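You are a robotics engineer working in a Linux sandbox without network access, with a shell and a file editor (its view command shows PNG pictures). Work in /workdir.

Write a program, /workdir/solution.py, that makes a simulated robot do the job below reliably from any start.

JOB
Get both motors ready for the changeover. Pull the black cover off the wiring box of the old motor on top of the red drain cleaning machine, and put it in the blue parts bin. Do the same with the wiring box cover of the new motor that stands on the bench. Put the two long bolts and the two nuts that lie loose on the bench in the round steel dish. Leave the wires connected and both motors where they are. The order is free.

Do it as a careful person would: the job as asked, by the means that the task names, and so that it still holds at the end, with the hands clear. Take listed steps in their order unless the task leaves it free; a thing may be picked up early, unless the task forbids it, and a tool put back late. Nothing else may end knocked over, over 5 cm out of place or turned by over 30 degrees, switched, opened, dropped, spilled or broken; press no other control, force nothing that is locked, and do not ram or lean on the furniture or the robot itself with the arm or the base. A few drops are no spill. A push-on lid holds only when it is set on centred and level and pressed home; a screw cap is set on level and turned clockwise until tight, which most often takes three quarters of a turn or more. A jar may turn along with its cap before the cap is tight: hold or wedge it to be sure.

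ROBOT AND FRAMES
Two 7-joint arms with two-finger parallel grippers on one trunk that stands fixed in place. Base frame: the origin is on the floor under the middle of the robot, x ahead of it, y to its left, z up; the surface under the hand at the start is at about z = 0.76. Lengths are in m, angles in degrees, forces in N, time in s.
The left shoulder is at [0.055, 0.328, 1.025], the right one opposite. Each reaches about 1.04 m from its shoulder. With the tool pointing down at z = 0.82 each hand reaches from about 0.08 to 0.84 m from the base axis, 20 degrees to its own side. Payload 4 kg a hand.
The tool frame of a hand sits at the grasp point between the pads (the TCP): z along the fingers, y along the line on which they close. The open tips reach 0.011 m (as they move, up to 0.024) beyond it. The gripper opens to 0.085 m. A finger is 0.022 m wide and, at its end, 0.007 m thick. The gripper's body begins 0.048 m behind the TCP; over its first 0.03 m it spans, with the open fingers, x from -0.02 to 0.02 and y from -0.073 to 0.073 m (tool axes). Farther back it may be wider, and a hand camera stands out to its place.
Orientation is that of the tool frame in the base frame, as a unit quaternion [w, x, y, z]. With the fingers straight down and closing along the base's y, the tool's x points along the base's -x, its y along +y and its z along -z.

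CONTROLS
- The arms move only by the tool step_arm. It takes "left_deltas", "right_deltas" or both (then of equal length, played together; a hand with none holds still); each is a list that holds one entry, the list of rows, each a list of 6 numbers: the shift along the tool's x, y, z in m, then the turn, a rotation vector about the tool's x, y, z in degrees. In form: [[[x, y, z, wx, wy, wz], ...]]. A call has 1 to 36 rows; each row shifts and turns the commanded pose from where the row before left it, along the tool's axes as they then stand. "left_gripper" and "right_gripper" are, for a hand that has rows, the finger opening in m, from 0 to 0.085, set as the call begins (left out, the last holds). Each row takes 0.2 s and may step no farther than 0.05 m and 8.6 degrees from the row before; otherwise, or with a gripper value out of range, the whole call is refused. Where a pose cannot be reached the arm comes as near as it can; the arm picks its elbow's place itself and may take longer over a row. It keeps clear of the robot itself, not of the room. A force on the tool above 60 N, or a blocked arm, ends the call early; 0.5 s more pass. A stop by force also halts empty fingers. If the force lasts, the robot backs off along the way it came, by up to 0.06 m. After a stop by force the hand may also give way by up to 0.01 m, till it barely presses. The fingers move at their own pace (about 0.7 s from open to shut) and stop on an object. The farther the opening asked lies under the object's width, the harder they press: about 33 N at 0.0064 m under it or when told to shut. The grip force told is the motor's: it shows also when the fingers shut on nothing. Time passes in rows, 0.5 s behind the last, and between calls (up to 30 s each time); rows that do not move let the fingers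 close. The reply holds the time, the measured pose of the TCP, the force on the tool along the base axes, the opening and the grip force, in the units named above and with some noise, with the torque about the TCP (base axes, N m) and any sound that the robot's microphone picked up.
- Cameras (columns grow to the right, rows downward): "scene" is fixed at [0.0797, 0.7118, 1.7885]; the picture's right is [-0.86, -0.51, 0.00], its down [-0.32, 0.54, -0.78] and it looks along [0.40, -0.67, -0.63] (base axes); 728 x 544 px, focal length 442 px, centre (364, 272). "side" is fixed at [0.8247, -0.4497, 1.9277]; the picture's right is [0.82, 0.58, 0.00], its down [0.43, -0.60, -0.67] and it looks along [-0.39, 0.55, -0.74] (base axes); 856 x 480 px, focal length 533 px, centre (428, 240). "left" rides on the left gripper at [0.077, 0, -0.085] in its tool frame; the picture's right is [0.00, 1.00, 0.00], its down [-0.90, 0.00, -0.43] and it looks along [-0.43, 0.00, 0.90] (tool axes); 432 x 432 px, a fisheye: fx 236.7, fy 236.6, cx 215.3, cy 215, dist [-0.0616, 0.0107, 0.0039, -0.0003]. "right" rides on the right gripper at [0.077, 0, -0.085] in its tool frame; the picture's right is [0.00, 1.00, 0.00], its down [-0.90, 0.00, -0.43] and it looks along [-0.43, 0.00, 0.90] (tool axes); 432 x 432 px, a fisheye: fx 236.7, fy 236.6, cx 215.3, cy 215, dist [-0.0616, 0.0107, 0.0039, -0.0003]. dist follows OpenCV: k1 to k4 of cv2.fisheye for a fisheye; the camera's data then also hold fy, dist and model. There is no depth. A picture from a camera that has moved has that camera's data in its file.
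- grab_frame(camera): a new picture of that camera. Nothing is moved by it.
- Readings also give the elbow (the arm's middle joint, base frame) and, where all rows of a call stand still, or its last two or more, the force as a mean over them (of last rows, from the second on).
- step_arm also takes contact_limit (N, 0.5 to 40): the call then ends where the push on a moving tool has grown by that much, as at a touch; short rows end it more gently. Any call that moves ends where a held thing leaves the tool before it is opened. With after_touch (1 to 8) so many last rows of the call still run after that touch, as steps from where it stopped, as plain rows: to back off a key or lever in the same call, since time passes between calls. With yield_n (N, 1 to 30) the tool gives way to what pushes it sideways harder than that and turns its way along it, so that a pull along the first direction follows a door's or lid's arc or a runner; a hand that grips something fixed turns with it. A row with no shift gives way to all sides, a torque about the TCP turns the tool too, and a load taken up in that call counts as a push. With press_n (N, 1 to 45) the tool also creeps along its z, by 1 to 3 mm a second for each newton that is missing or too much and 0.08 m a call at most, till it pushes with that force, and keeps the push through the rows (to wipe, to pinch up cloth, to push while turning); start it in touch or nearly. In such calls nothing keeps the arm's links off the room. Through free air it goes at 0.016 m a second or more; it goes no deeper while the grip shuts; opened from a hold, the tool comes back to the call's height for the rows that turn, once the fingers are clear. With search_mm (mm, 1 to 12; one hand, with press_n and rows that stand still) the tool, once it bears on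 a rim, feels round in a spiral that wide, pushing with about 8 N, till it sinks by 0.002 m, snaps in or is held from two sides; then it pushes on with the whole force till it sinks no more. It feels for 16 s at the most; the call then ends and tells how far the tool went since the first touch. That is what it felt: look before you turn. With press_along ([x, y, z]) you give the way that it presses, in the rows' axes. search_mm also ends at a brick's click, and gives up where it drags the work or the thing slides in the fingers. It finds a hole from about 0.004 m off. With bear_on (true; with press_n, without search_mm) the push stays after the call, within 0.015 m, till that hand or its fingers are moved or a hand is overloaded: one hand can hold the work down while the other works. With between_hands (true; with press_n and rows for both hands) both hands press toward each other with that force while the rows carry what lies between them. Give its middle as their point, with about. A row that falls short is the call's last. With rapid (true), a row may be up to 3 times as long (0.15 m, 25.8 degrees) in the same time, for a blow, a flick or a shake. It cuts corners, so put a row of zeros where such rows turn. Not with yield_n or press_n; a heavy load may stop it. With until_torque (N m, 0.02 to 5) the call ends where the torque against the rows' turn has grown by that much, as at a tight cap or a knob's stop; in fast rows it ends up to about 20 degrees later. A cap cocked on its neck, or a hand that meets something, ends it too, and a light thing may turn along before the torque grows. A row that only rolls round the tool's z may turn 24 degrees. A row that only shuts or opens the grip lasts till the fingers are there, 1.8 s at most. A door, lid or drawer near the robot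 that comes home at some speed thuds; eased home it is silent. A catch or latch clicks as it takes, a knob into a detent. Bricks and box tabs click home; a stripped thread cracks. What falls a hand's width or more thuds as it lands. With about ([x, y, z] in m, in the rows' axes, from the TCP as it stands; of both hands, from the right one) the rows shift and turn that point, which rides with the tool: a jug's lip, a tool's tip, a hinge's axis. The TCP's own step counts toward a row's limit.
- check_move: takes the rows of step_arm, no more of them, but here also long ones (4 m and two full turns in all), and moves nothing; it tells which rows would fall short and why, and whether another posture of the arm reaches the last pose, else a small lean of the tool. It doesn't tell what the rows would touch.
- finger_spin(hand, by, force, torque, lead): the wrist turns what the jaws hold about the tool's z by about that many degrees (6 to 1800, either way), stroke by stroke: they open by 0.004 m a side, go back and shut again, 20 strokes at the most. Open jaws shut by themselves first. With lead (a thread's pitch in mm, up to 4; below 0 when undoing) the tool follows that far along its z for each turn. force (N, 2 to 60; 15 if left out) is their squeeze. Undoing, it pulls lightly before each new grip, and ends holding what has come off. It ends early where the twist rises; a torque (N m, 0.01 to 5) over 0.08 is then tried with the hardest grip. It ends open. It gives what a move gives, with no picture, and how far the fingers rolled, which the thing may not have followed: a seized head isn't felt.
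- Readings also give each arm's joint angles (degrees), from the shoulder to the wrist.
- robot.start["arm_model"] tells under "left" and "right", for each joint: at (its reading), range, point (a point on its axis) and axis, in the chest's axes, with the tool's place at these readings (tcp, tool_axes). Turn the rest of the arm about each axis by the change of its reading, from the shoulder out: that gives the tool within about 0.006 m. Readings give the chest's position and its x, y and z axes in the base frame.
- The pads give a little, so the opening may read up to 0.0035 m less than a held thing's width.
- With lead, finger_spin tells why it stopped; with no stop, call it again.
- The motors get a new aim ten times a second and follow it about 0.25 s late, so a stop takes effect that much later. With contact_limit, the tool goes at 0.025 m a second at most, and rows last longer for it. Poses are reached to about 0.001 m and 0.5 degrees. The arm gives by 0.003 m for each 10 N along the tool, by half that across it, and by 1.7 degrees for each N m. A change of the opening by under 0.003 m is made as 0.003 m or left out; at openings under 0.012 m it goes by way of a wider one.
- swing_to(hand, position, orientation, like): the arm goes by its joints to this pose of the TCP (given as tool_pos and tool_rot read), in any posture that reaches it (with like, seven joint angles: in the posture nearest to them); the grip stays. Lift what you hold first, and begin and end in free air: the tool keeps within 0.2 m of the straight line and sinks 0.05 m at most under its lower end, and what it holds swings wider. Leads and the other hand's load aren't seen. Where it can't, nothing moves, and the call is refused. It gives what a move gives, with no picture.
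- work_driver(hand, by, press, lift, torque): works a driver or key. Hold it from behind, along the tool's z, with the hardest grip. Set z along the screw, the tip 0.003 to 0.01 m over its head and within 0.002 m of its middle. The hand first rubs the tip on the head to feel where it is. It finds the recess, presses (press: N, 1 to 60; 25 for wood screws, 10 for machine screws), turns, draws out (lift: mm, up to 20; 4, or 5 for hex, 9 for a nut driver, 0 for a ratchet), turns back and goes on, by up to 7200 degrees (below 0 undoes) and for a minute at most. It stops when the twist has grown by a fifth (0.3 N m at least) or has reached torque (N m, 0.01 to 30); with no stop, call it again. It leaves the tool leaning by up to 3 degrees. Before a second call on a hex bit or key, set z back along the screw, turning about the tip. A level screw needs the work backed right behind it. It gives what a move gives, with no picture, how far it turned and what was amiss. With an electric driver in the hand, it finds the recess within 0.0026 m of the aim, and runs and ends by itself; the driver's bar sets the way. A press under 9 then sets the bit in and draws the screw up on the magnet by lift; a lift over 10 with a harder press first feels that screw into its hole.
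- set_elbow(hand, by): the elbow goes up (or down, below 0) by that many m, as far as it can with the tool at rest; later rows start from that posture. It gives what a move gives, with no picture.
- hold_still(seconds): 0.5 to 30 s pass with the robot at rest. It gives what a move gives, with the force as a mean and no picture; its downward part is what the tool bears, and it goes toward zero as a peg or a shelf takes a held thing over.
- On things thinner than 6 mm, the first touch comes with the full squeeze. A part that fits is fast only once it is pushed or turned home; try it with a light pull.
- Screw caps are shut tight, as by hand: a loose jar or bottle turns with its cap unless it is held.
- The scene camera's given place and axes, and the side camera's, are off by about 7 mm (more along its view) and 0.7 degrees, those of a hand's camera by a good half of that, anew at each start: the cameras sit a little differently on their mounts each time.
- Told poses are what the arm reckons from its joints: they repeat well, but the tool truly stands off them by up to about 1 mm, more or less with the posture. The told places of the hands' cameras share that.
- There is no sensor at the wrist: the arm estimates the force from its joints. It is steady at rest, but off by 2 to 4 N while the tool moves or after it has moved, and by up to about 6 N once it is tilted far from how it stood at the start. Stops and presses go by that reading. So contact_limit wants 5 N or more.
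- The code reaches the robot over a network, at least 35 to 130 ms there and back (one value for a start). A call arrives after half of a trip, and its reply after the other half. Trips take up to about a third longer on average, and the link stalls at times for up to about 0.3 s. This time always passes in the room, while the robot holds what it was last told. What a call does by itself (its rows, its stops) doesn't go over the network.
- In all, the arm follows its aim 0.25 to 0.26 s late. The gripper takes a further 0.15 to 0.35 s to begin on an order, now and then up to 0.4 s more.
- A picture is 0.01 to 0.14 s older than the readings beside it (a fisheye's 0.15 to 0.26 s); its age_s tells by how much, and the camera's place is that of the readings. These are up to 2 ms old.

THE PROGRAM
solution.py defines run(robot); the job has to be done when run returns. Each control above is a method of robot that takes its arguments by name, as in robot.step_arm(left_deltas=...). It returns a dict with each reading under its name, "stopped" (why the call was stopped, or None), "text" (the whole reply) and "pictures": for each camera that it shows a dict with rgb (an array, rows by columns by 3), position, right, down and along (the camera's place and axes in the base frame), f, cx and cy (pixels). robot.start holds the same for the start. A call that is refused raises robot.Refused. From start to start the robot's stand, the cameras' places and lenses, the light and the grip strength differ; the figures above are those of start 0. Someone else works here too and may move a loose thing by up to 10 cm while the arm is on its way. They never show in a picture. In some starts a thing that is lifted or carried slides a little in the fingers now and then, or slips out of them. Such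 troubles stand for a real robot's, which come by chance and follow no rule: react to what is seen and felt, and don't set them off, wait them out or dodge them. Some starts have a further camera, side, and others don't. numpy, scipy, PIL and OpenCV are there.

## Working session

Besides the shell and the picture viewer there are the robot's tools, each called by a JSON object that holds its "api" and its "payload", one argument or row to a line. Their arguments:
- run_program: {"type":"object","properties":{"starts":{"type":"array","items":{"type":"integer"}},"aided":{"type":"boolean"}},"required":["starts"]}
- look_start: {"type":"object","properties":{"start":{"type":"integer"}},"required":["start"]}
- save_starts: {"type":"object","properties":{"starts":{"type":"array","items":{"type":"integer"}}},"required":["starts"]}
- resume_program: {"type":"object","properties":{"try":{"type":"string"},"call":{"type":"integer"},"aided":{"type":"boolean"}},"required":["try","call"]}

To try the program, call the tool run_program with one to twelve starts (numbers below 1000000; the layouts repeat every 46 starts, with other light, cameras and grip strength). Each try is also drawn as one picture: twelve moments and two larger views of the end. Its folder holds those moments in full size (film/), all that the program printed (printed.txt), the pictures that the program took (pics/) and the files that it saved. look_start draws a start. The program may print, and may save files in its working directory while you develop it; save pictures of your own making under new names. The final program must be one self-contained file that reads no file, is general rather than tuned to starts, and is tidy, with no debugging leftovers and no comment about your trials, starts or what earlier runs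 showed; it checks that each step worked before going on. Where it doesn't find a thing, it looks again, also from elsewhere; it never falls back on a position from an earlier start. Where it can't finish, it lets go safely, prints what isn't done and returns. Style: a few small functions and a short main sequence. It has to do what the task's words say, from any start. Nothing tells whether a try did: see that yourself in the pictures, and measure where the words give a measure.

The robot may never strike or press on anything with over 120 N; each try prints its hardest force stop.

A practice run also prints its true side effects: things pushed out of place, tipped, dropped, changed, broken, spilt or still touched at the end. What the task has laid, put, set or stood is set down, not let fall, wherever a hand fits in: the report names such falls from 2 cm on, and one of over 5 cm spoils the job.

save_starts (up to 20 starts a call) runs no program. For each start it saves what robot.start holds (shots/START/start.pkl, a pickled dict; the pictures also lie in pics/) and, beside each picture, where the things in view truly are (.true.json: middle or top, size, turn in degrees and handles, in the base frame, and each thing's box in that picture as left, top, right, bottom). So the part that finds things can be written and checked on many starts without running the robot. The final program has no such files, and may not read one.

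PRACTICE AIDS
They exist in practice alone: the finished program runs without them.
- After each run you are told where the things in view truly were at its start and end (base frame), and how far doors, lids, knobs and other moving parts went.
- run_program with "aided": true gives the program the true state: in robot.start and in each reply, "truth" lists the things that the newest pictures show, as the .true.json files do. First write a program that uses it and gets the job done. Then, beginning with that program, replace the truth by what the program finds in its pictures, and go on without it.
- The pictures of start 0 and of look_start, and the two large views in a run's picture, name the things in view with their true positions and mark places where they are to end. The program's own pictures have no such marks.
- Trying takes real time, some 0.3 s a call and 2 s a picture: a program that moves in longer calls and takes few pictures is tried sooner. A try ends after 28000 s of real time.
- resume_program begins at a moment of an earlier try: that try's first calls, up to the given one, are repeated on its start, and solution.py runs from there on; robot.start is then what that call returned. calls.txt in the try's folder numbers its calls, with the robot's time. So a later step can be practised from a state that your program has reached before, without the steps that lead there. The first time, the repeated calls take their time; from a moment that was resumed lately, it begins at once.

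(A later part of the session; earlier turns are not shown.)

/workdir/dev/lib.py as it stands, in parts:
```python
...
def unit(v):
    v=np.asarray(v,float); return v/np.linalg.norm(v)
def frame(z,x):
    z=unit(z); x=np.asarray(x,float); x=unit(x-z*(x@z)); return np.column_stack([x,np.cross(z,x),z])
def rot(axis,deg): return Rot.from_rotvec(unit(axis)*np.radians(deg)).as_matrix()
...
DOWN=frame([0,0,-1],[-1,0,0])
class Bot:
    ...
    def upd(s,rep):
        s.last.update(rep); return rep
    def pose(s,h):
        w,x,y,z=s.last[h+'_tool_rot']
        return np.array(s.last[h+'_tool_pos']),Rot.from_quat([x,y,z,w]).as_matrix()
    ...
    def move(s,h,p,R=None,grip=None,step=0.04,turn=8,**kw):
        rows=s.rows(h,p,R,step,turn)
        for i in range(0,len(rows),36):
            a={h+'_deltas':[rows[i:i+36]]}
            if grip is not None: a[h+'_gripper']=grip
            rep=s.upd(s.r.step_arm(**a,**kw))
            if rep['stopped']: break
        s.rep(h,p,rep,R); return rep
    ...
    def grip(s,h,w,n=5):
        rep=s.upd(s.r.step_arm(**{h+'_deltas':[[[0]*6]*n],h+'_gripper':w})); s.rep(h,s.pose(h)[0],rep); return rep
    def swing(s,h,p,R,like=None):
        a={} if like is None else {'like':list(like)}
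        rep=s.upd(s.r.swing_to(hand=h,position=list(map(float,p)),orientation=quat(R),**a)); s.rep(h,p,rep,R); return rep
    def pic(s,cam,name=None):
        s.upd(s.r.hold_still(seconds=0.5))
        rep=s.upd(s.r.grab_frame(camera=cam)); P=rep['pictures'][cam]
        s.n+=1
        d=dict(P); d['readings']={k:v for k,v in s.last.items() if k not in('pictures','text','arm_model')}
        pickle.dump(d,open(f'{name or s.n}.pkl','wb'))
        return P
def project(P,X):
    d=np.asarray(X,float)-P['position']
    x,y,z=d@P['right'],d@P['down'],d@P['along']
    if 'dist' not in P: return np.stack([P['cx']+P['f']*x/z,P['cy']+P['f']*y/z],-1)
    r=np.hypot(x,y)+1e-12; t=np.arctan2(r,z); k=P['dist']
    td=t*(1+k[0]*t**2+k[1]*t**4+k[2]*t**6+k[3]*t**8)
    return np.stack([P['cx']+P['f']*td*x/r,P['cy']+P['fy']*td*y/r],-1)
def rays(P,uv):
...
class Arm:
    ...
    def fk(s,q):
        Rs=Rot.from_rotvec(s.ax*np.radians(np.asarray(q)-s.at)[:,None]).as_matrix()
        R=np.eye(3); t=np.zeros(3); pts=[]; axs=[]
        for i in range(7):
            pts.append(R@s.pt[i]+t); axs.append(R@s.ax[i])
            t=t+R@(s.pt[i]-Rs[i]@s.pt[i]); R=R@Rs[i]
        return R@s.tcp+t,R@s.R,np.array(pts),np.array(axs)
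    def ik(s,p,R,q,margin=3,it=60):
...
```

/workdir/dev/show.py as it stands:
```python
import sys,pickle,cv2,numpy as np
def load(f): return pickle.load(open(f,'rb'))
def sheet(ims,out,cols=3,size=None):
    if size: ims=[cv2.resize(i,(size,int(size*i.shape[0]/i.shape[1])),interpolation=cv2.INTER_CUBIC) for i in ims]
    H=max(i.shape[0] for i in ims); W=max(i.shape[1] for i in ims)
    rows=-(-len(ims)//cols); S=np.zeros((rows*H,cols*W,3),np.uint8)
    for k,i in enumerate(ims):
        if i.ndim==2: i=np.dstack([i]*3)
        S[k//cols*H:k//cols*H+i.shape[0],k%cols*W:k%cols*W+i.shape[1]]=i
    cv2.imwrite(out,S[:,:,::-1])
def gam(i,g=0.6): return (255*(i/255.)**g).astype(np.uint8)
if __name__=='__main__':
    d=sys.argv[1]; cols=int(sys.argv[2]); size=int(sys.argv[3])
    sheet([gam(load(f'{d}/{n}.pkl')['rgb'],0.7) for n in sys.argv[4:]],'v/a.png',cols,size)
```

View /workdir/v/a.png

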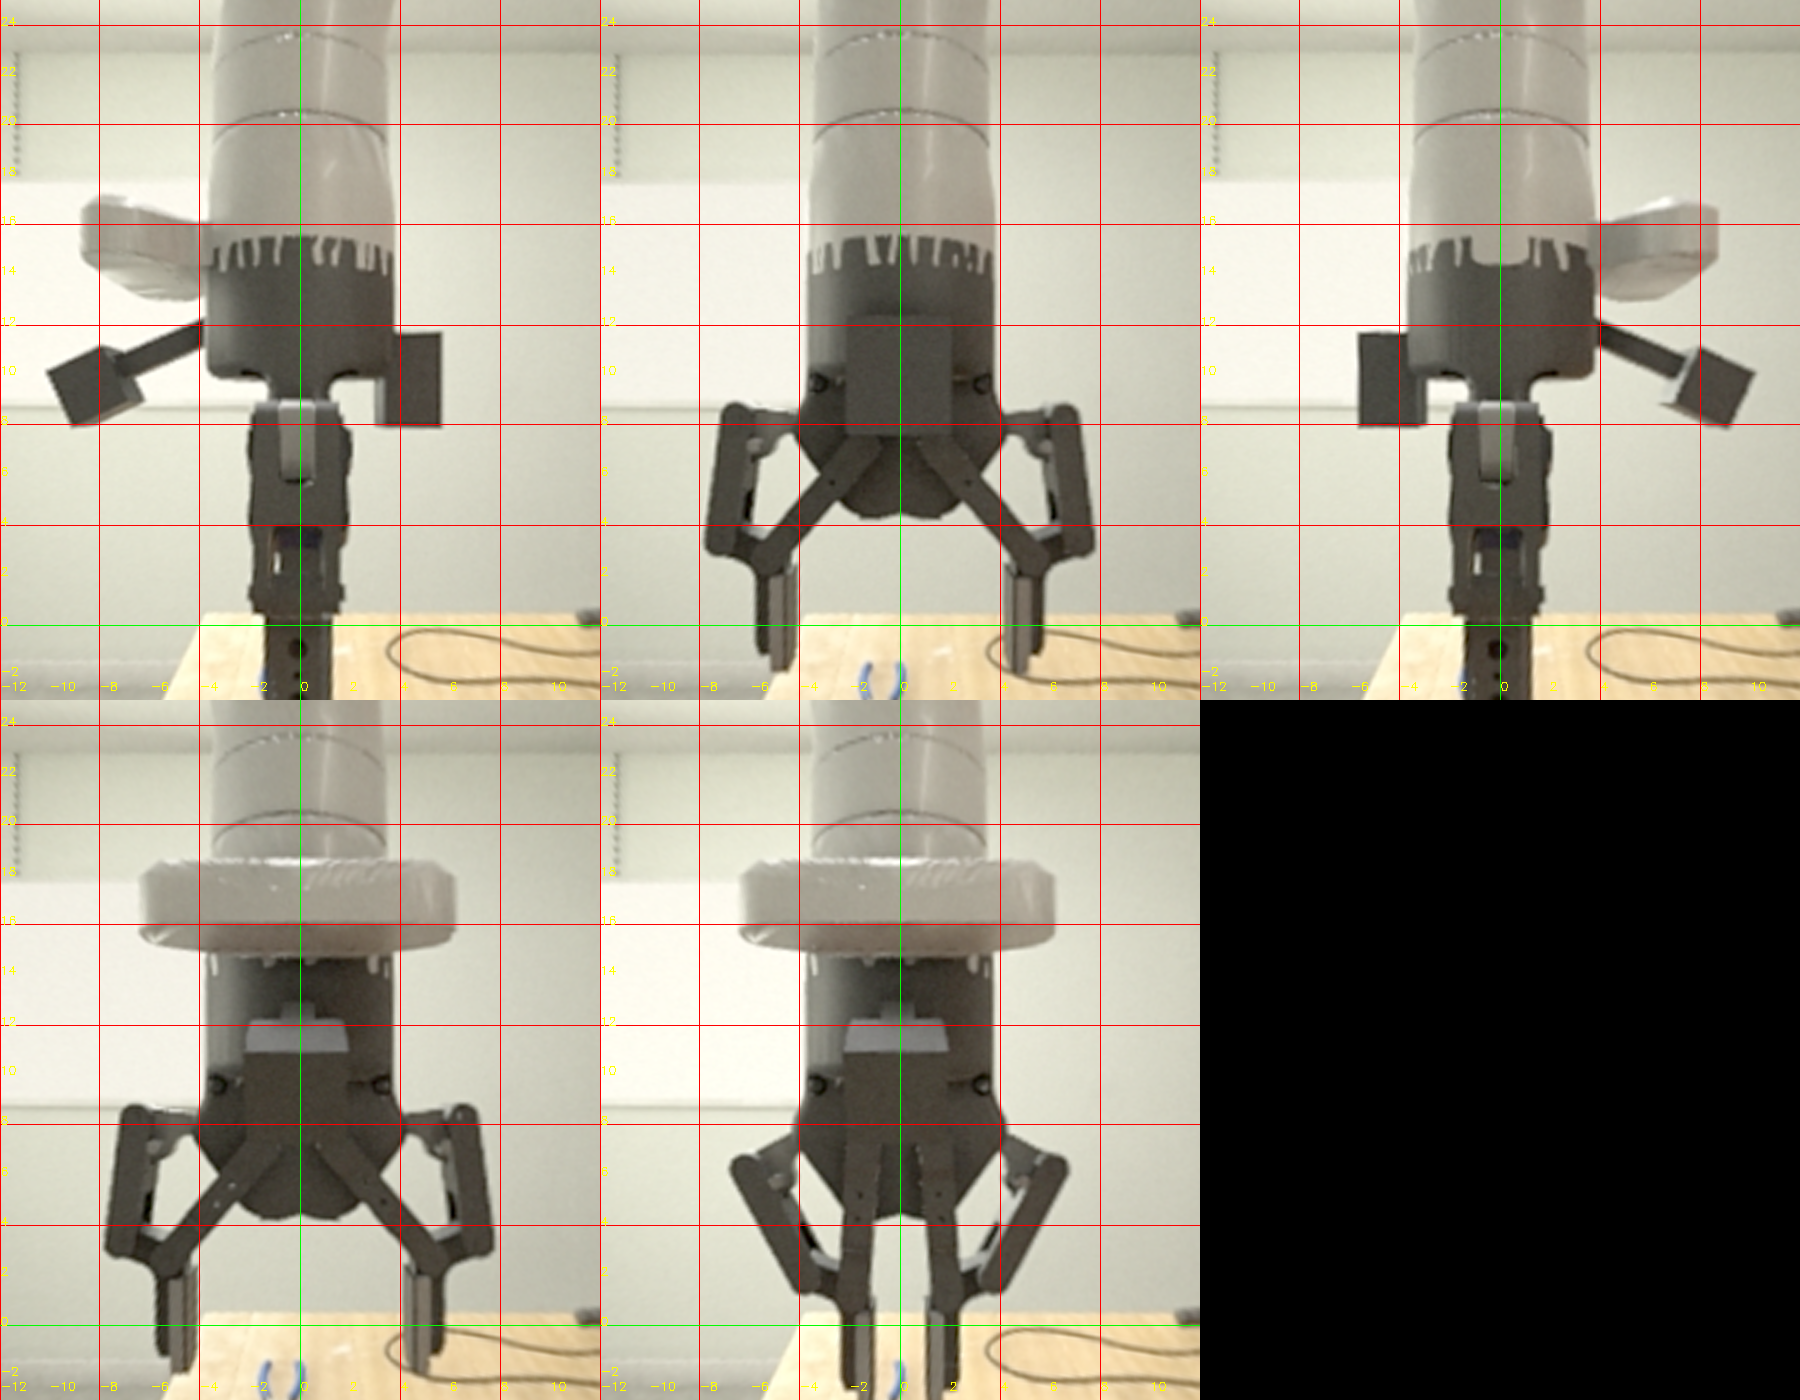

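```bash
cd /workdir; cat >> dev/show.py <<'E'
E
cat > dev/a2.py <<'E'
import sys; sys.path.insert(0,'dev')
from lib import *; from show import *
def tri(Ps,uvs):
    A=np.zeros((3,3)); b=np.zeros(3)
    for P,uv in zip(Ps,uvs):
        d=rays(P,np.array(uv,float)); M=np.eye(3)-np.outer(d,d); A+=M; b+=M@P['position']
    X=np.linalg.solve(A,b); return X,[round(float(np.linalg.norm(project(P,X)-uv)),1) for P,uv in zip(Ps,uvs)]
if __name__=='__main__':
    Ps=[load(f'runs/004_start9/{n}.pkl') for n in ('o1','o2','o3')]
    c=np.array([0.736,0.157,1.261]); l=unit([0.068,0.972,0.225]); n=unit([-0.979,0.0216,0.2026]); u=np.cross(l,n)
    print(u)
    for name,uv in dict(top=[(142,336),(70,447),(171,345)],junc=[(120,65),(50,72),(160,110)],end=[(445,155),(532,163),(448,114)]).items():
        X,e=tri(Ps,np.array(uv)*0.675); print(name,X,e,'lun',np.array([l,u,n])@(X-c))
    ims=[]
    for P in Ps:
        im=cv2.resize(gam(P['rgb'],0.5),None,fx=3,fy=3,interpolation=cv2.INTER_CUBIC)
        for a in (-1,1):
            for b in (-1,1):
                uv=project(P,c+l*a*0.0595+u*b*0.04+n*0.0035)*3+1; cv2.circle(im,tuple(uv.astype(int)),3,(0,255,0),-1)
        m=(project(P,c)*3).astype(int); ims.append(im[m[1]-300:m[1]+300,m[0]-320:m[0]+320])
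    sheet(ims,'v/a.png',3)
E
python3 dev/a2.py
```

```text
[ 0.1921 -0.2341  0.9531]
top [0.686  0.0133 1.3215] [1.4, 3.1, 1.1] lun [-0.1294  0.0817  0.0581]
junc [ 0.691  -0.0127  1.089 ] [8.8, 13.2, 2.8] lun [-0.2067 -0.1329  0.0055]
end [0.703  0.2579 1.1768] [1.4, 2.3, 2.8] lun [ 0.0769 -0.1102  0.0175]
```

View /workdir/v/a.png

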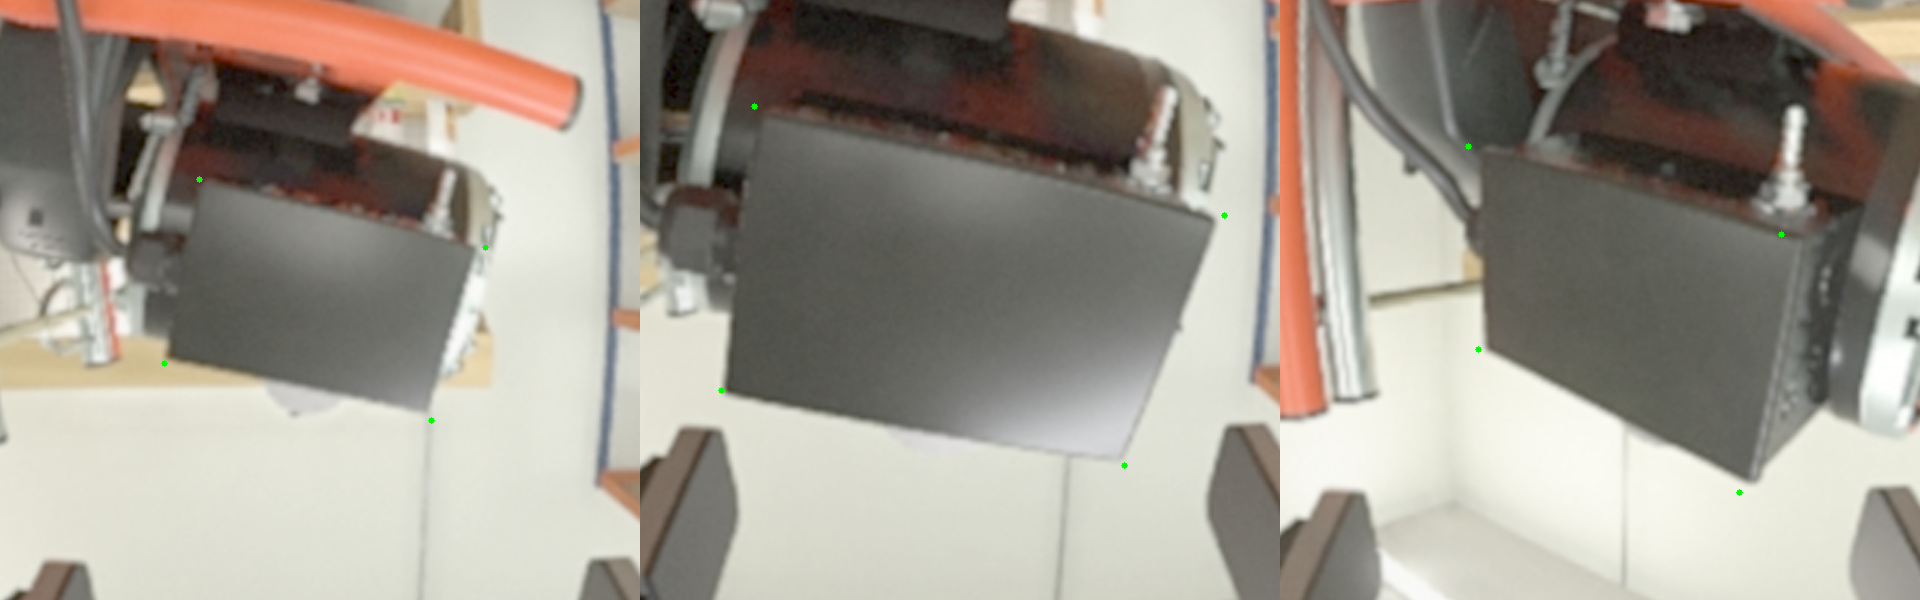

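```bash
cd /workdir; cat > dev/t3.py <<'E'
def run(robot):
    b=Bot(robot)
    c=np.array([0.736,0.157,1.261]); l=unit([0.068,0.972,0.225]); n=unit([-0.979,0.0216,0.2026])
    a=np.radians(12); e=l
    R=frame(-n*np.cos(a)+e*np.sin(a),e)
    g=c+e*0.035+n*0.008
    b.move('left',[0.40,0.335,1.2],rot([0,0,1],-90)@DOWN)
    b.move('left',g+n*0.15,R); b.pic('left','o1')
    b.move('left',g+n*0.06,R); b.pic('left','o2')
    b.move('left',g+n*0.02,R); b.pic('left','o3')
    b.move('left',g,R,contact_limit=6); b.pic('left','o4')
    b.grip('left',0.07); b.pic('left','o5')
    for k in range(1,9):
        r=b.move('left',g+n*0.002*k,R); print(r['left_wrist_torque'],[x for x in r['text'].split('\n') if 'sound' in x])
    b.move('left',g+n*0.05,R); b.pic('left','o6'); b.pic('scene','s6')
    print([t for t in b.last['truth'] if 'cover' in t['name']] if isinstance(b.last['truth'],list) else b.last['truth'].keys())
E
cat dev/lib.py dev/t3.py > solution.py
```

```text
(no output)
```

{"api": "run_program", "payload": {
  "starts": [9],
  "aided": true
}}

```text
start 9: the program ran to its end; ended at 29 s after 29 calls; force stops 0; side effects: motor cover is still touched; picture: runs/007_start9/film.png
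truly, at the start (base frame, m): bolt bin top [0.42, 0.25, 0.764], turned -90.0 degrees; bolt middle [0.38, 0.07, 0.769], turned -90.0 degrees; steel parts dish middle [0.39, -0.07, 0.777], turned -90.0 degrees; bolt middle [0.46, 0.08, 0.769], turned -90.0 degrees; nut middle [0.53, 0.04, 0.764], turned -90.0 degrees; nut middle [0.52, -0.05, 0.764], turned -90.0 degrees; new motor direction switch middle [0.404, -0.27, 0.909], turned to -0.0 degrees (shut -24.0, open 24.0); new motor box cover middle [0.368, -0.275, 0.862], turned -90.0 degrees; new motor reset button middle [0.466, -0.186, 0.885], slid to -0.0 (shut 0.0, open 0.003); new motor middle [0.462, -0.279, 0.838], turned -90.0 degrees; new motor pulley middle [0.48, -0.409, 0.835], turned to 0.0 degrees (shut 0.0, open 360.0); bolt bin middle [0.42, 0.25, 0.822], turned -90.0 degrees; old motor hose barb middle [0.75, 0.211, 1.211], turned to -0.0 degrees (shut 0.0, open 3.0); machine cord middle [0.667, -0.249, 0.846]; old motor box cover middle [0.736, 0.157, 1.261], turned -96.0 degrees; nut driver middle [0.35, -0.56, 0.775], turned -90.0 degrees
truly, at the end (base frame, m): bolt bin top [0.42, 0.25, 0.764], turned -90.0 degrees; bolt middle [0.38, 0.07, 0.769], turned -90.0 degrees; steel parts dish middle [0.39, -0.07, 0.777], turned -90.0 degrees; bolt middle [0.46, 0.08, 0.769], turned -90.0 degrees; nut middle [0.53, 0.04, 0.764], turned -90.0 degrees; nut middle [0.52, -0.05, 0.764], turned -90.0 degrees; old motor box cover middle [0.688, 0.159, 1.27], turned -97.0 degrees; green wire middle [0.746, 0.164, 1.246]; black wire middle [0.742, 0.142, 1.246]; green wire terminal middle [0.772, 0.193, 1.292], turned -96.0 degrees; old motor hose barb middle [0.75, 0.211, 1.211], turned to 0.0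 degrees (shut 0.0, open 3.0); old motor direction switch middle [0.771, 0.147, 1.309], turned to 0.0 degrees (shut -24.0, open 24.0); cord gland middle [0.753, 0.095, 1.244], turned -53.0 degrees; old motor reset button middle [0.842, 0.228, 1.304], slid to -0.0 (shut 0.0, open 0.003); old motor middle [0.83, 0.148, 1.237], turned -96.0 degrees; motor plate middle [0.845, 0.136, 1.153], turned to -0.0 degrees (shut 0.0, open 0.0)
truly, parts that move: new motor direction switch turns from -24 (shut) to 24 (open) degrees: -0 at the start, -0 to -0 on the way, -0 at the end; new motor reset button slides from 0 (shut) to 3 (open) mm: -0 at the start, -0 to -0 on the way, -0 at the end; new motor pulley turns from 0 (shut) to 360 (open) degrees: 0 at the start, 0 to 0 on the way, 0 at the end; old motor hose barb turns from 0 (shut) to 3 (open) degrees: -0 at the start, -0 to -0 on the way, 0 at the end; old motor direction switch turns from -24 (shut) to 24 (open) degrees: 0 at the start, 0 to 0 on the way, 0 at the end; old motor reset button slides from 0 (shut) to 3 (open) mm: -0 at the start, -0 to -0 on the way, -0 at the end; motor plate turns from 0 (shut) to 0 (open) degrees: -0 at the start, -0 to -0 on the way, -0 at the end; guard clip bar turns from 0 (shut) to 0 (open) degrees: -0 at the start, -0 to -0 on the way, -0 at the end
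l [0.4   0.335 1.2  ] err [-0.3 -0.3  0.5] 0.2 F [-0.5, 0.0, -0.9] w 0.0851 0.1 q [-131  -10 -113   72  -10  103  -74] 
l [0.5837 0.1944 1.3009] err [0.3 1.7 1.3] 0.5 F [-3.0, -2.8, 0.3] w 0.0851 0.1 q [-84 -53 -56 107 -82  30 -37] 
l [0.6718 0.1925 1.2827] err [-0.6  0.2 -1. ] 0.2 F [-3.5, -2.8, -0.6] w 0.0851 0.1 q [-98 -52 -69  99 -92  26 -32] 
l [0.711  0.1916 1.2745] err [-0.1  0.4  0.4] 0.2 F [-2.6, -3.0, 1.0] w 0.0851 0.0 q [-104  -53  -74   94  -94   25  -32] 
l [0.7305 0.1912 1.2705] err [ 0.1 -0.2  0.1] 0.2 F [-2.6, -2.1, 1.1] w 0.0851 0.1 q [-107  -54  -76   92  -94   25  -34] 
l [0.7301 0.1909 1.2712] err [0. 0. 0.]  F [-3.6, -2.5, 2.2] w 0.08 35.1 q [-107  -54  -76   92  -94   25  -33] 
l [0.7286 0.1912 1.2709] err [ 1.5 -0.3  0.3] 0.2 F [-0.2, -3.1, 4.0] w 0.08 35.0 q [-107  -54  -76   92  -94   25  -33] 
[-0.43, 0.12, 0.72] []
l [0.7266 0.1913 1.2713] err [-0.4 -0.3  0.4] 0.4 F [-0.8, -3.3, 3.0] w 0.08 34.8 q [-106  -54  -76   93  -96   25  -32] 
[-0.04, -0.36, 0.58] []
l [0.7247 0.1913 1.2717] err [-0.5  0.3 -1.7] 0.6 F [-2.7, -2.8, -0.1] w 0.08 35.0 q [-106  -54  -75   92  -93   25  -35] 
[-0.15, -0.21, 0.55] []
l [0.7227 0.1914 1.2721] err [-0.4  0.3 -0.1] 0.3 F [-2.8, -1.8, -1.0] w 0.08 34.5 q [-106  -54  -75   93  -95   25  -32] 
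[-0.19, -0.21, 0.4] []
l [0.7208 0.1914 1.2725] err [0.4 0.5 0.2] 0.3 F [-2.8, -1.7, -0.5] w 0.08 34.9 q [-106  -53  -75   94  -95   25  -32] 
[0.03, -0.23, 0.31] []
l [0.7188 0.1915 1.2729] err [0.2 0.  0.1] 0.4 F [-3.0, -2.5, -0.7] w 0.08 35.1 q [-105  -53  -75   93  -94   25  -33] 
[-0.21, -0.27, 0.33] []
l [0.7168 0.1915 1.2733] err [-0.1 -0.8  0.3] 0.3 F [-2.7, -2.3, -0.4] w 0.08 34.8 q [-105  -53  -75   94  -93   25  -34] 
[-0.08, -0.02, 0.49] []
l [0.7149 0.1915 1.2737] err [-0.2  0.1  0.1] 0.3 F [-2.3, -3.0, -0.5] w 0.08 35.3 q [-104  -53  -75   94  -93   25  -33] 
[-0.02, -0.23, 0.59] []
l [0.6816 0.1923 1.2806] err [0.2 1.2 0.3] 0.4 F [-1.7, -1.8, -0.9] w 0.08 34.5 q [-99 -52 -71  98 -94  26 -30] 
[{'name': 'old motor box cover', 'centre': [0.688, 0.159, 1.27], 'size': [0.119, 0.08, 0.007], 'yaw': -97.0, 'tilt': 78, 'foot_top_z': [1.218, 1.322]}]
```

```bash
cd /workdir; python3 dev/show.py runs/007_start9 3 600 o1 o2 o3 o5 o6 s6
```

```text
(no output)
```

View /workdir/v/a.png

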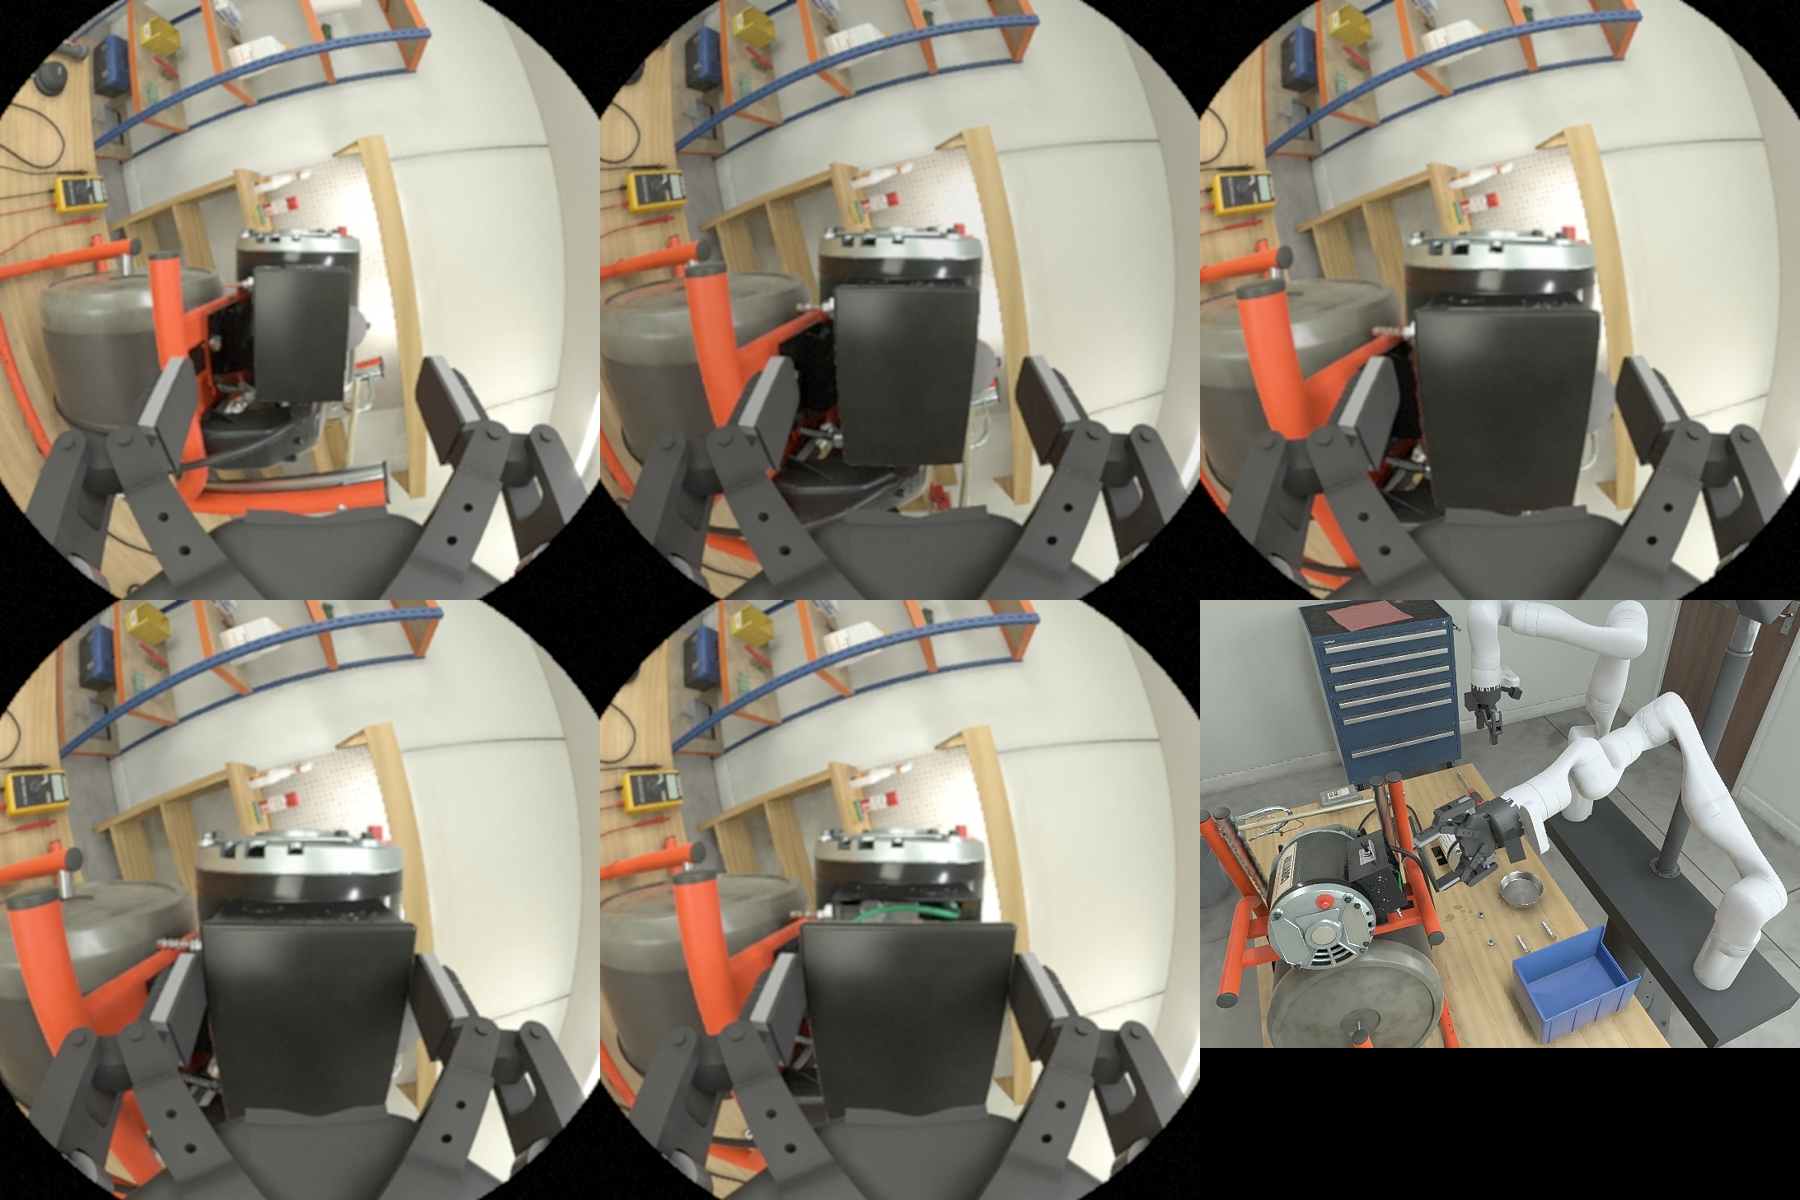

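```bash
cd /workdir; cat > dev/a3.py <<'E'
import sys; sys.path.insert(0,'dev')
from lib import *; from show import *
st=load('shots/0/start.pkl'); A=Arm(st,'left')
n=unit([-0.978,0,0.208]); e=np.array([0,-1.,0])
rng=np.random.default_rng(0)
for c in ([0.318,-0.325,0.862],[0.418,-0.275,0.862]):
  for al in (38,):
    a=np.radians(al); R=frame(-n*np.cos(a)+e*np.sin(a),e); g=c+e*0.042+n*0.008
    sols=[]
    for k in range(300):
        q=A.ik(g,R,rng.uniform(A.lim[:,0],A.lim[:,1]))
        if q is not None and q[1]<0:
            p,RR,pts,_=A.fk(q)
            if pts[3][2]>1.0 and pts[3][0]>0.08: sols.append((round(pts[3][0],2),q.round(),pts[3].round(2),pts[5].round(2)))
    print(c,al,len(sols))
    sols.sort(key=lambda s:(s[1][5]>0,s[0]))
    for s in sols[::3]: print(*s[1:])
E
python3 dev/a3.py; cat > dev/a4.py <<'E'
import sys; sys.path.insert(0,'dev')
from lib import *; from show import *
from a2 import tri
ims=[]
for P in [load('runs/004_start9/b1.pkl'),load('runs/004_start9/n5.pkl'),load('shots/9/start.pkl')['pictures']['scene']]:
    im=cv2.resize(gam(P['rgb'],0.7),None,fx=2,fy=2,interpolation=cv2.INTER_CUBIC)
    for x in (-0.1175,0.1175):
        for y in (-0.075,0.075):
            for z in (0.76,0.83,0.885):
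                uv=project(P,np.array([0.42+x,0.25+y,z]))*2+0.5; cv2.circle(im,tuple(uv.astype(int)),2,(255,255,0),-1)
    ims.append(im[-864:,-864:])
sheet([ims[0],ims[2]],'v/a.png',2)
E
python3 dev/a4.py
```

```text
[0.318, -0.325, 0.862] 38 23
[-99. -65. 172.  92. -50. -70. 105.] [ 0.1  -0.05  1.2 ] [ 0.07 -0.18  0.91]
[-99. -65. 172.  92. -50. -70. 105.] [ 0.1  -0.05  1.2 ] [ 0.07 -0.18  0.91]
[-109.  -68.  156.   92.  -43.  -80.  114.] [ 0.17 -0.04  1.18] [ 0.07 -0.18  0.91]
[-116.  -73.  143.   93.  -36.  -87.  121.] [ 0.22 -0.04  1.15] [ 0.07 -0.18  0.91]
[-99. -65. 172.  92. 130.  70. -75.] [ 0.1  -0.05  1.2 ] [ 0.07 -0.18  0.91]
[-102.  -66.  167.   92.  132.   73.  -72.] [ 0.12 -0.05  1.2 ] [ 0.07 -0.18  0.91]
[-116.  -73.  143.   93.  144.   87.  -58.] [ 0.22 -0.04  1.15] [ 0.07 -0.18  0.91]
[-129.  -93.  109.   93.  169.  102.  -29.] [ 0.32 -0.    1.01] [ 0.07 -0.18  0.91]
[0.418, -0.275, 0.862] 38 33
[ -96.  -64. -164.   99.  -40.  -58.   83.] [ 0.08 -0.05  1.21] [ 0.17 -0.13  0.91]
[-101.  -63. -171.   99.  -39.  -62.   87.] [ 0.11 -0.04  1.21] [ 0.17 -0.13  0.91]
[-112.  -64.  172.  100.  -36.  -71.   98.] [ 0.18 -0.03  1.21] [ 0.17 -0.13  0.91]
[-112.  -64.  172.  100.  -36.  -71.   99.] [ 0.19 -0.03  1.21] [ 0.17 -0.13  0.91]
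[-121.  -66.  159.  100.  -32.  -77.  107.] [ 0.24 -0.01  1.2 ] [ 0.17 -0.13  0.91]
[-130.  -71.  143.  100.  -26.  -85.  119.] [0.3  0.01 1.16] [ 0.17 -0.13  0.91]
[-112.  -64.  172.  100.  144.   71.  -82.] [ 0.18 -0.03  1.21] [ 0.17 -0.13  0.91]
[-115.  -64.  167.  100.  145.   73.  -78.] [ 0.2  -0.02  1.21] [ 0.17 -0.13  0.91]
[-130.  -71.  143.  100.  154.   85.  -61.] [0.3  0.01 1.16] [ 0.17 -0.13  0.91]
[-135.  -76.  134.  101.  159.   89.  -53.] [0.34 0.03 1.13] [ 0.17 -0.13  0.91]
[-143.  -88.  115.  101.  171.   95.  -34.] [0.39 0.06 1.04] [ 0.17 -0.13  0.91]
```

View /workdir/v/a.png

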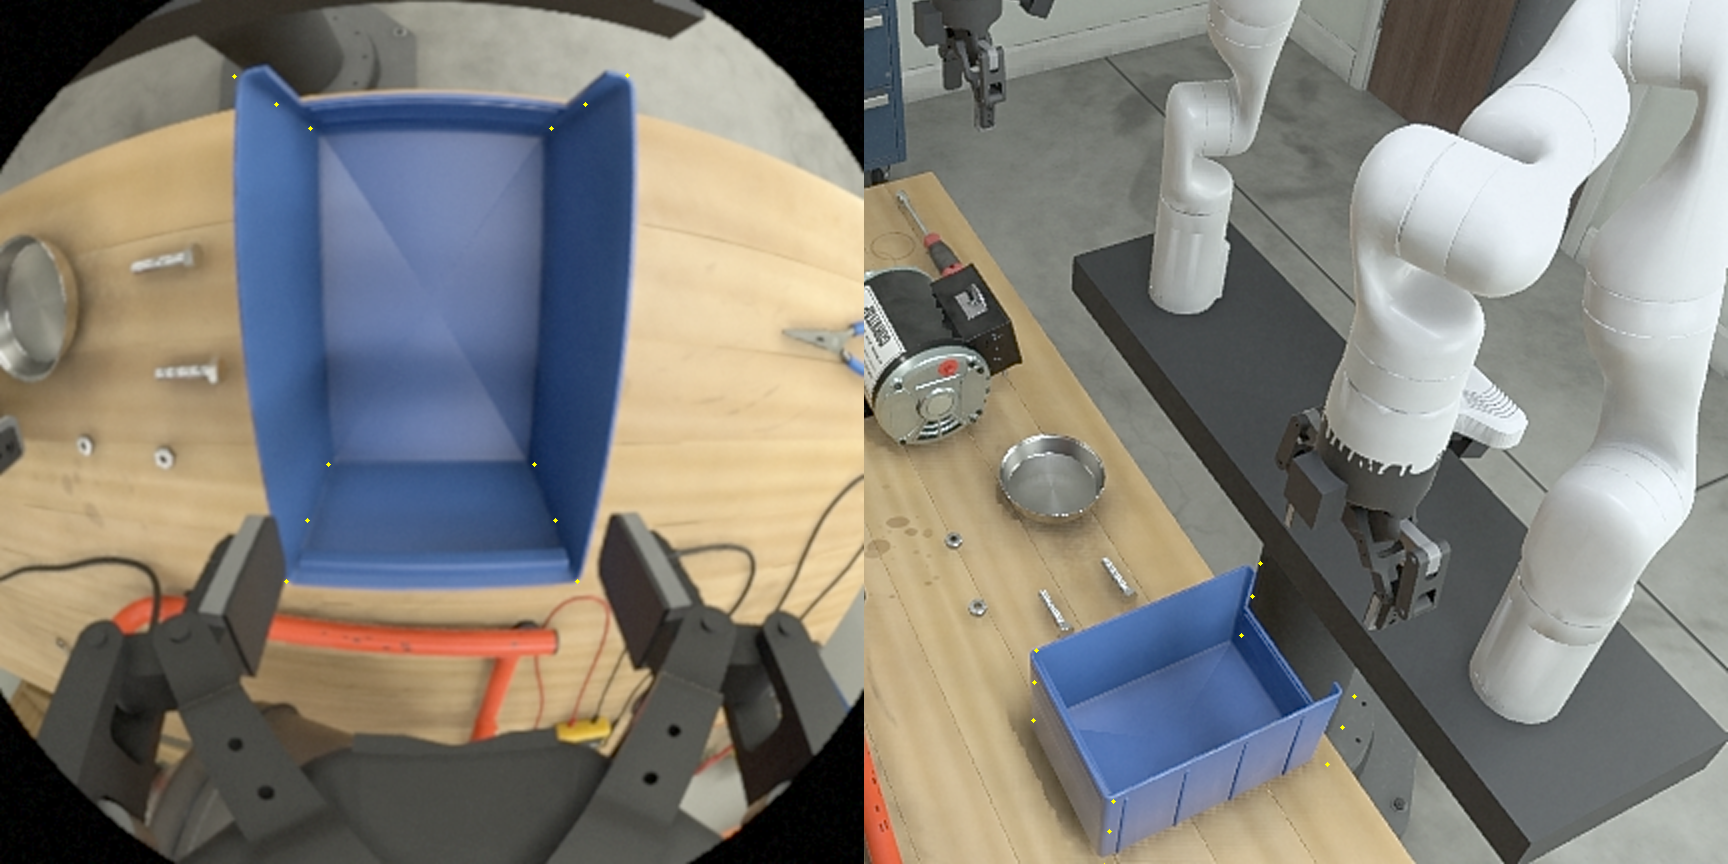

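```bash
cd /workdir; cat > dev/t4.py <<'E'
def truth(b,name):
    b.upd(b.r.grab_frame(camera='left'))
    print([t for t in b.last['truth'] if name in t['name']])
def run(robot):
    b=Bot(robot)
    b.move('right',[0.33,-0.6,1.15])
    p,R=b.pose('left')
    b.swing('left',p,R,[73,15,97,90,-15,92,-157]); print(b.last['clock'])
    H=rot([0,0,1],90)@DOWN
    b.swing('left',[0.37,0.1,1.05],H,[90,20,20,100,0,70,100]); print(b.last['clock'])
    c=np.array([0.318,-0.325,0.862]); n=unit([-0.978,0,0.208]); e=np.array([0,-1.,0])
    a=np.radians(38); R=frame(-n*np.cos(a)+e*np.sin(a),e); g=c+e*0.042+n*0.008
    b.move('left',g+n*0.03-e*0.12+[0,0,0.15],R); b.pic('left','n1')
    b.move('left',g+n*0.03-e*0.08,R); b.pic('left','n2')
    b.move('left',g+n*0.025,R); b.pic('left','n3'); b.pic('right','r3')
    b.move('left',g,R,contact_limit=6); b.pic('left','n4')
    b.grip('left',0.07)
    b.move('left',g+n*0.02,R,step=0.004); b.pic('left','n5')
    b.move('left',g+n*0.03-e*0.02+[0,0,0.16],R); 
    t=np.radians(28); Rb=frame([0,-np.sin(t),-np.cos(t)],[0,-1,0])
    q=np.array([0.37+0.015,0.2-0.043,0.76+0.027])
    b.move('left',q+[0,0,0.22],Rb); b.pic('left','b1'); truth(b,'cover')
    b.move('left',q+[0,0,0.1],Rb); b.pic('left','b2')
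    b.move('left',q,Rb,contact_limit=6); b.pic('left','b3'); b.pic('scene','s3'); truth(b,'cover')
    b.grip('left',0.085)
    b.move('left',q+[0,0,0.2],Rb); b.pic('left','b4'); truth(b,'cover')
E
cat dev/lib.py dev/t4.py > solution.py
```

```text
(no output)
```

{"api": "run_program", "payload": {
  "starts": [5],
  "aided": true
}}

```text
start 5: the program ran to its end; ended at 68 s after 40 calls; force stops 0; side effects: none; picture: runs/008_start5/film.png
truly, at the start (base frame, m): bolt bin top [0.37, 0.2, 0.764], turned -90.0 degrees; bolt middle [0.33, 0.02, 0.769], turned -90.0 degrees; steel parts dish middle [0.34, -0.12, 0.777], turned -90.0 degrees; bolt middle [0.41, 0.03, 0.769], turned -90.0 degrees; nut middle [0.48, -0.01, 0.764], turned -90.0 degrees; nut middle [0.47, -0.1, 0.764], turned -90.0 degrees; new motor direction switch middle [0.354, -0.32, 0.909], turned to -0.0 degrees (shut -24.0, open 24.0); new motor reset button middle [0.416, -0.236, 0.885], slid to -0.0 (shut 0.0, open 0.003); new motor box cover middle [0.318, -0.325, 0.862], turned -90.0 degrees; new motor middle [0.412, -0.329, 0.838], turned -90.0 degrees; new motor pulley middle [0.43, -0.459, 0.835], turned to 0.0 degrees (shut 0.0, open 360.0); bolt bin middle [0.37, 0.2, 0.822], turned -90.0 degrees; machine cord middle [0.617, -0.299, 0.846]; old motor hose barb middle [0.7, 0.161, 1.211], turned to -0.0 degrees (shut 0.0, open 3.0); old motor box cover middle [0.686, 0.107, 1.261], turned -96.0 degrees; air hose end middle [0.58, 0.411, 0.765], turned 103.0 degrees
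truly, at the end (base frame, m): bolt bin top [0.37, 0.2, 0.764], turned -90.0 degrees; bolt middle [0.33, 0.02, 0.769], turned -90.0 degrees; steel parts dish middle [0.34, -0.12, 0.777], turned -90.0 degrees; bolt middle [0.41, 0.03, 0.769], turned -90.0 degrees; nut middle [0.48, -0.01, 0.764], turned -90.0 degrees; nut middle [0.47, -0.1, 0.764], turned -90.0 degrees; bolt bin middle [0.37, 0.2, 0.822], turned -90.0 degrees; new motor box cover middle [0.385, 0.199, 0.767], turned -90.0 degrees; new motor pulley middle [0.43, -0.459, 0.835], turned to -0.0 degrees (shut 0.0, open 360.0); new motor direction switch middle [0.354, -0.32, 0.909], turned to -0.0 degrees (shut -24.0, open 24.0); nut driver middle [0.3, -0.61, 0.775], turned -90.0 degrees; old motor hose barb middle [0.7, 0.161, 1.211], turned to -0.0 degrees (shut 0.0, open 3.0); air hose end middle [0.58, 0.411, 0.765], turned 103.0 degrees; new motor reset button middle [0.416, -0.236, 0.885], slid to -0.0 (shut 0.0, open 0.003); old motor box cover middle [0.686, 0.107, 1.261], turned -96.0 degrees; cable drum middle [0.796, 0.078, 0.967], turned to -0.0 degrees (shut 0.0, open 360.0)
truly, parts that move: new motor direction switch turns from -24 (shut) to 24 (open) degrees: -0 at the start, -0 to -0 on the way, -0 at the end; new motor reset button slides from 0 (shut) to 3 (open) mm: -0 at the start, -0 to -0 on the way, -0 at the end; new motor pulley turns from 0 (shut) to 360 (open) degrees: 0 at the start, 0 to 0 on the way, -0 at the end; old motor hose barb turns from 0 (shut) to 3 (open) degrees: -0 at the start, -0 to -0 on the way, -0 at the end; new motor hose barb turns from 0 (shut) to 3 (open) degrees: -0 at the start, -0 to -0 on the way, 0 at the end; cable drum turns from 0 (shut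) to 360 (open) degrees: -0 at the start, -0 to -0 on the way, -0 at the end
[ 0.33 -0.6   1.15] err [-0.1 -0.3  0.4]  F [-1.0, -0.2, 2.4] w 0.0851 0.0 q [-176  -24  -96   76  -25  101 -106] 
l [0.3734 0.3356 1.1294] err [-0.1  0.4  0.5] 0.3 F [-1.4, 0.7, -0.6] w 0.0851 0.0 q [  84   16  109   93  -16   93 -155] 
11.9
l [0.37 0.1  1.05] err [-0.3  0.3  0.4] 0.2 F [-0.8, 0.6, -1.7] w 0.0851 0.0 q [69 12 41 94 -8 77 63] 
23.6
l [ 0.2808 -0.247   1.0199] err [-0.1  0.4 -1. ] 0.1 F [-0.6, -0.3, 0.7] w 0.0851 0.0 q [ 92  38   0 118 120  67 -76] 
l [ 0.2808 -0.287   0.8699] err [ 0.1 -0.7  0.6] 0.2 F [-1.0, -1.0, 0.8] w 0.0851 0.0 q [ 92  61   0 108 124  74 -88] 
l [ 0.2857 -0.367   0.8689] err [-1.7 17.2 -0.9] 0.1 F [-0.3, 0.2, 1.5] w 0.0851 0.1 q [ 92  64   1  95 122  68 -80] 
l [ 0.3102 -0.367   0.8637] err [ 1.3  0.8 -0.4] 0.2 F [-1.5, 0.8, 1.5] w 0.0851 0.0 q [ 90  65   2  92 124  65 -79] 
l [ 0.3104 -0.3664  0.863 ] err [0. 0. 0.]  F [-1.5, 2.8, 2.7] w 0.0801 33.0 q [ 90  65   2  91 123  65 -78] 
l [ 0.2906 -0.367   0.8678] err [-0.1 -0.6  0.9] 0.1 F [-1.1, -0.3, 0.7] w 0.0801 33.4 q [ 91  64   1  92 122  66 -77] 
l [ 0.2808 -0.347   1.0299] err [   8.9  -18.4 -143.7] 0.5 F [-1.2, -0.3, 0.7] w 0.0801 33.6 q [ 91  62   0  93 121  65 -76] 
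l [0.385 0.157 1.007] err [ 0.4  0.3 -0.6] 0.2 F [-3.2, 2.3, -2.5] w 0.0801 33.7 q [ -9   8 -16 113 150 -59 -81] 
[{'name': 'new motor box cover', 'centre': [0.386, 0.198, 1.005], 'size': [0.119, 0.08, 0.007], 'yaw': -90.0, 'tilt': 9, 'foot_top_z': [0.993, 1.018]}, {'name': 'old motor box cover', 'centre': [0.686, 0.107, 1.261], 'size': [0.119, 0.08, 0.007], 'yaw': -96.0, 'tilt': 78, 'foot_top_z': [1.209, 1.313]}]
l [0.385 0.157 0.887] err [-0.2 -0.8  0.7] 0.1 F [-1.3, 1.2, -2.2] w 0.0801 33.1 q [ -8  22 -17 124 142 -38 -66] 
l [0.385 0.157 0.787] err [0.  0.1 0.7] 0.1 F [-3.0, 1.2, -2.7] w 0.0801 33.4 q [-14  39 -25 129 133 -17 -50] 
[{'name': 'new motor box cover', 'centre': [0.385, 0.198, 0.786], 'size': [0.119, 0.08, 0.007], 'yaw': -90.0, 'tilt': 9, 'foot_top_z': [0.773, 0.799]}]
l [0.385  0.1569 0.7874] err [0. 0. 0.]  F [-3.1, 0.8, -1.7] w 0.0851 0.0 q [-14  39 -25 129 133 -17 -50] 
l [0.385 0.157 0.987] err [-0.6  0.2  0.4] 0.1 F [-2.2, 1.0, -1.5] w 0.0851 0.0 q [ -7  10 -14 115 149 -56 -78] 
[{'name': 'new motor box cover', 'centre': [0.385, 0.199, 0.767], 'size': [0.119, 0.08, 0.007], 'yaw': -90.0, 'tilt': 0, 'foot_top_z': [0.764, 0.771]}, {'name': 'old motor box cover', 'centre': [0.686, 0.107, 1.261], 'size': [0.119, 0.08, 0.007], 'yaw': -96.0, 'tilt': 78, 'foot_top_z': [1.209, 1.313]}]
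```

```bash
cd /workdir; python3 dev/show.py runs/008_start5 4 480 n1 n2 n3 r3 n4 b1 b3 s3
```

```text
(no output)
```

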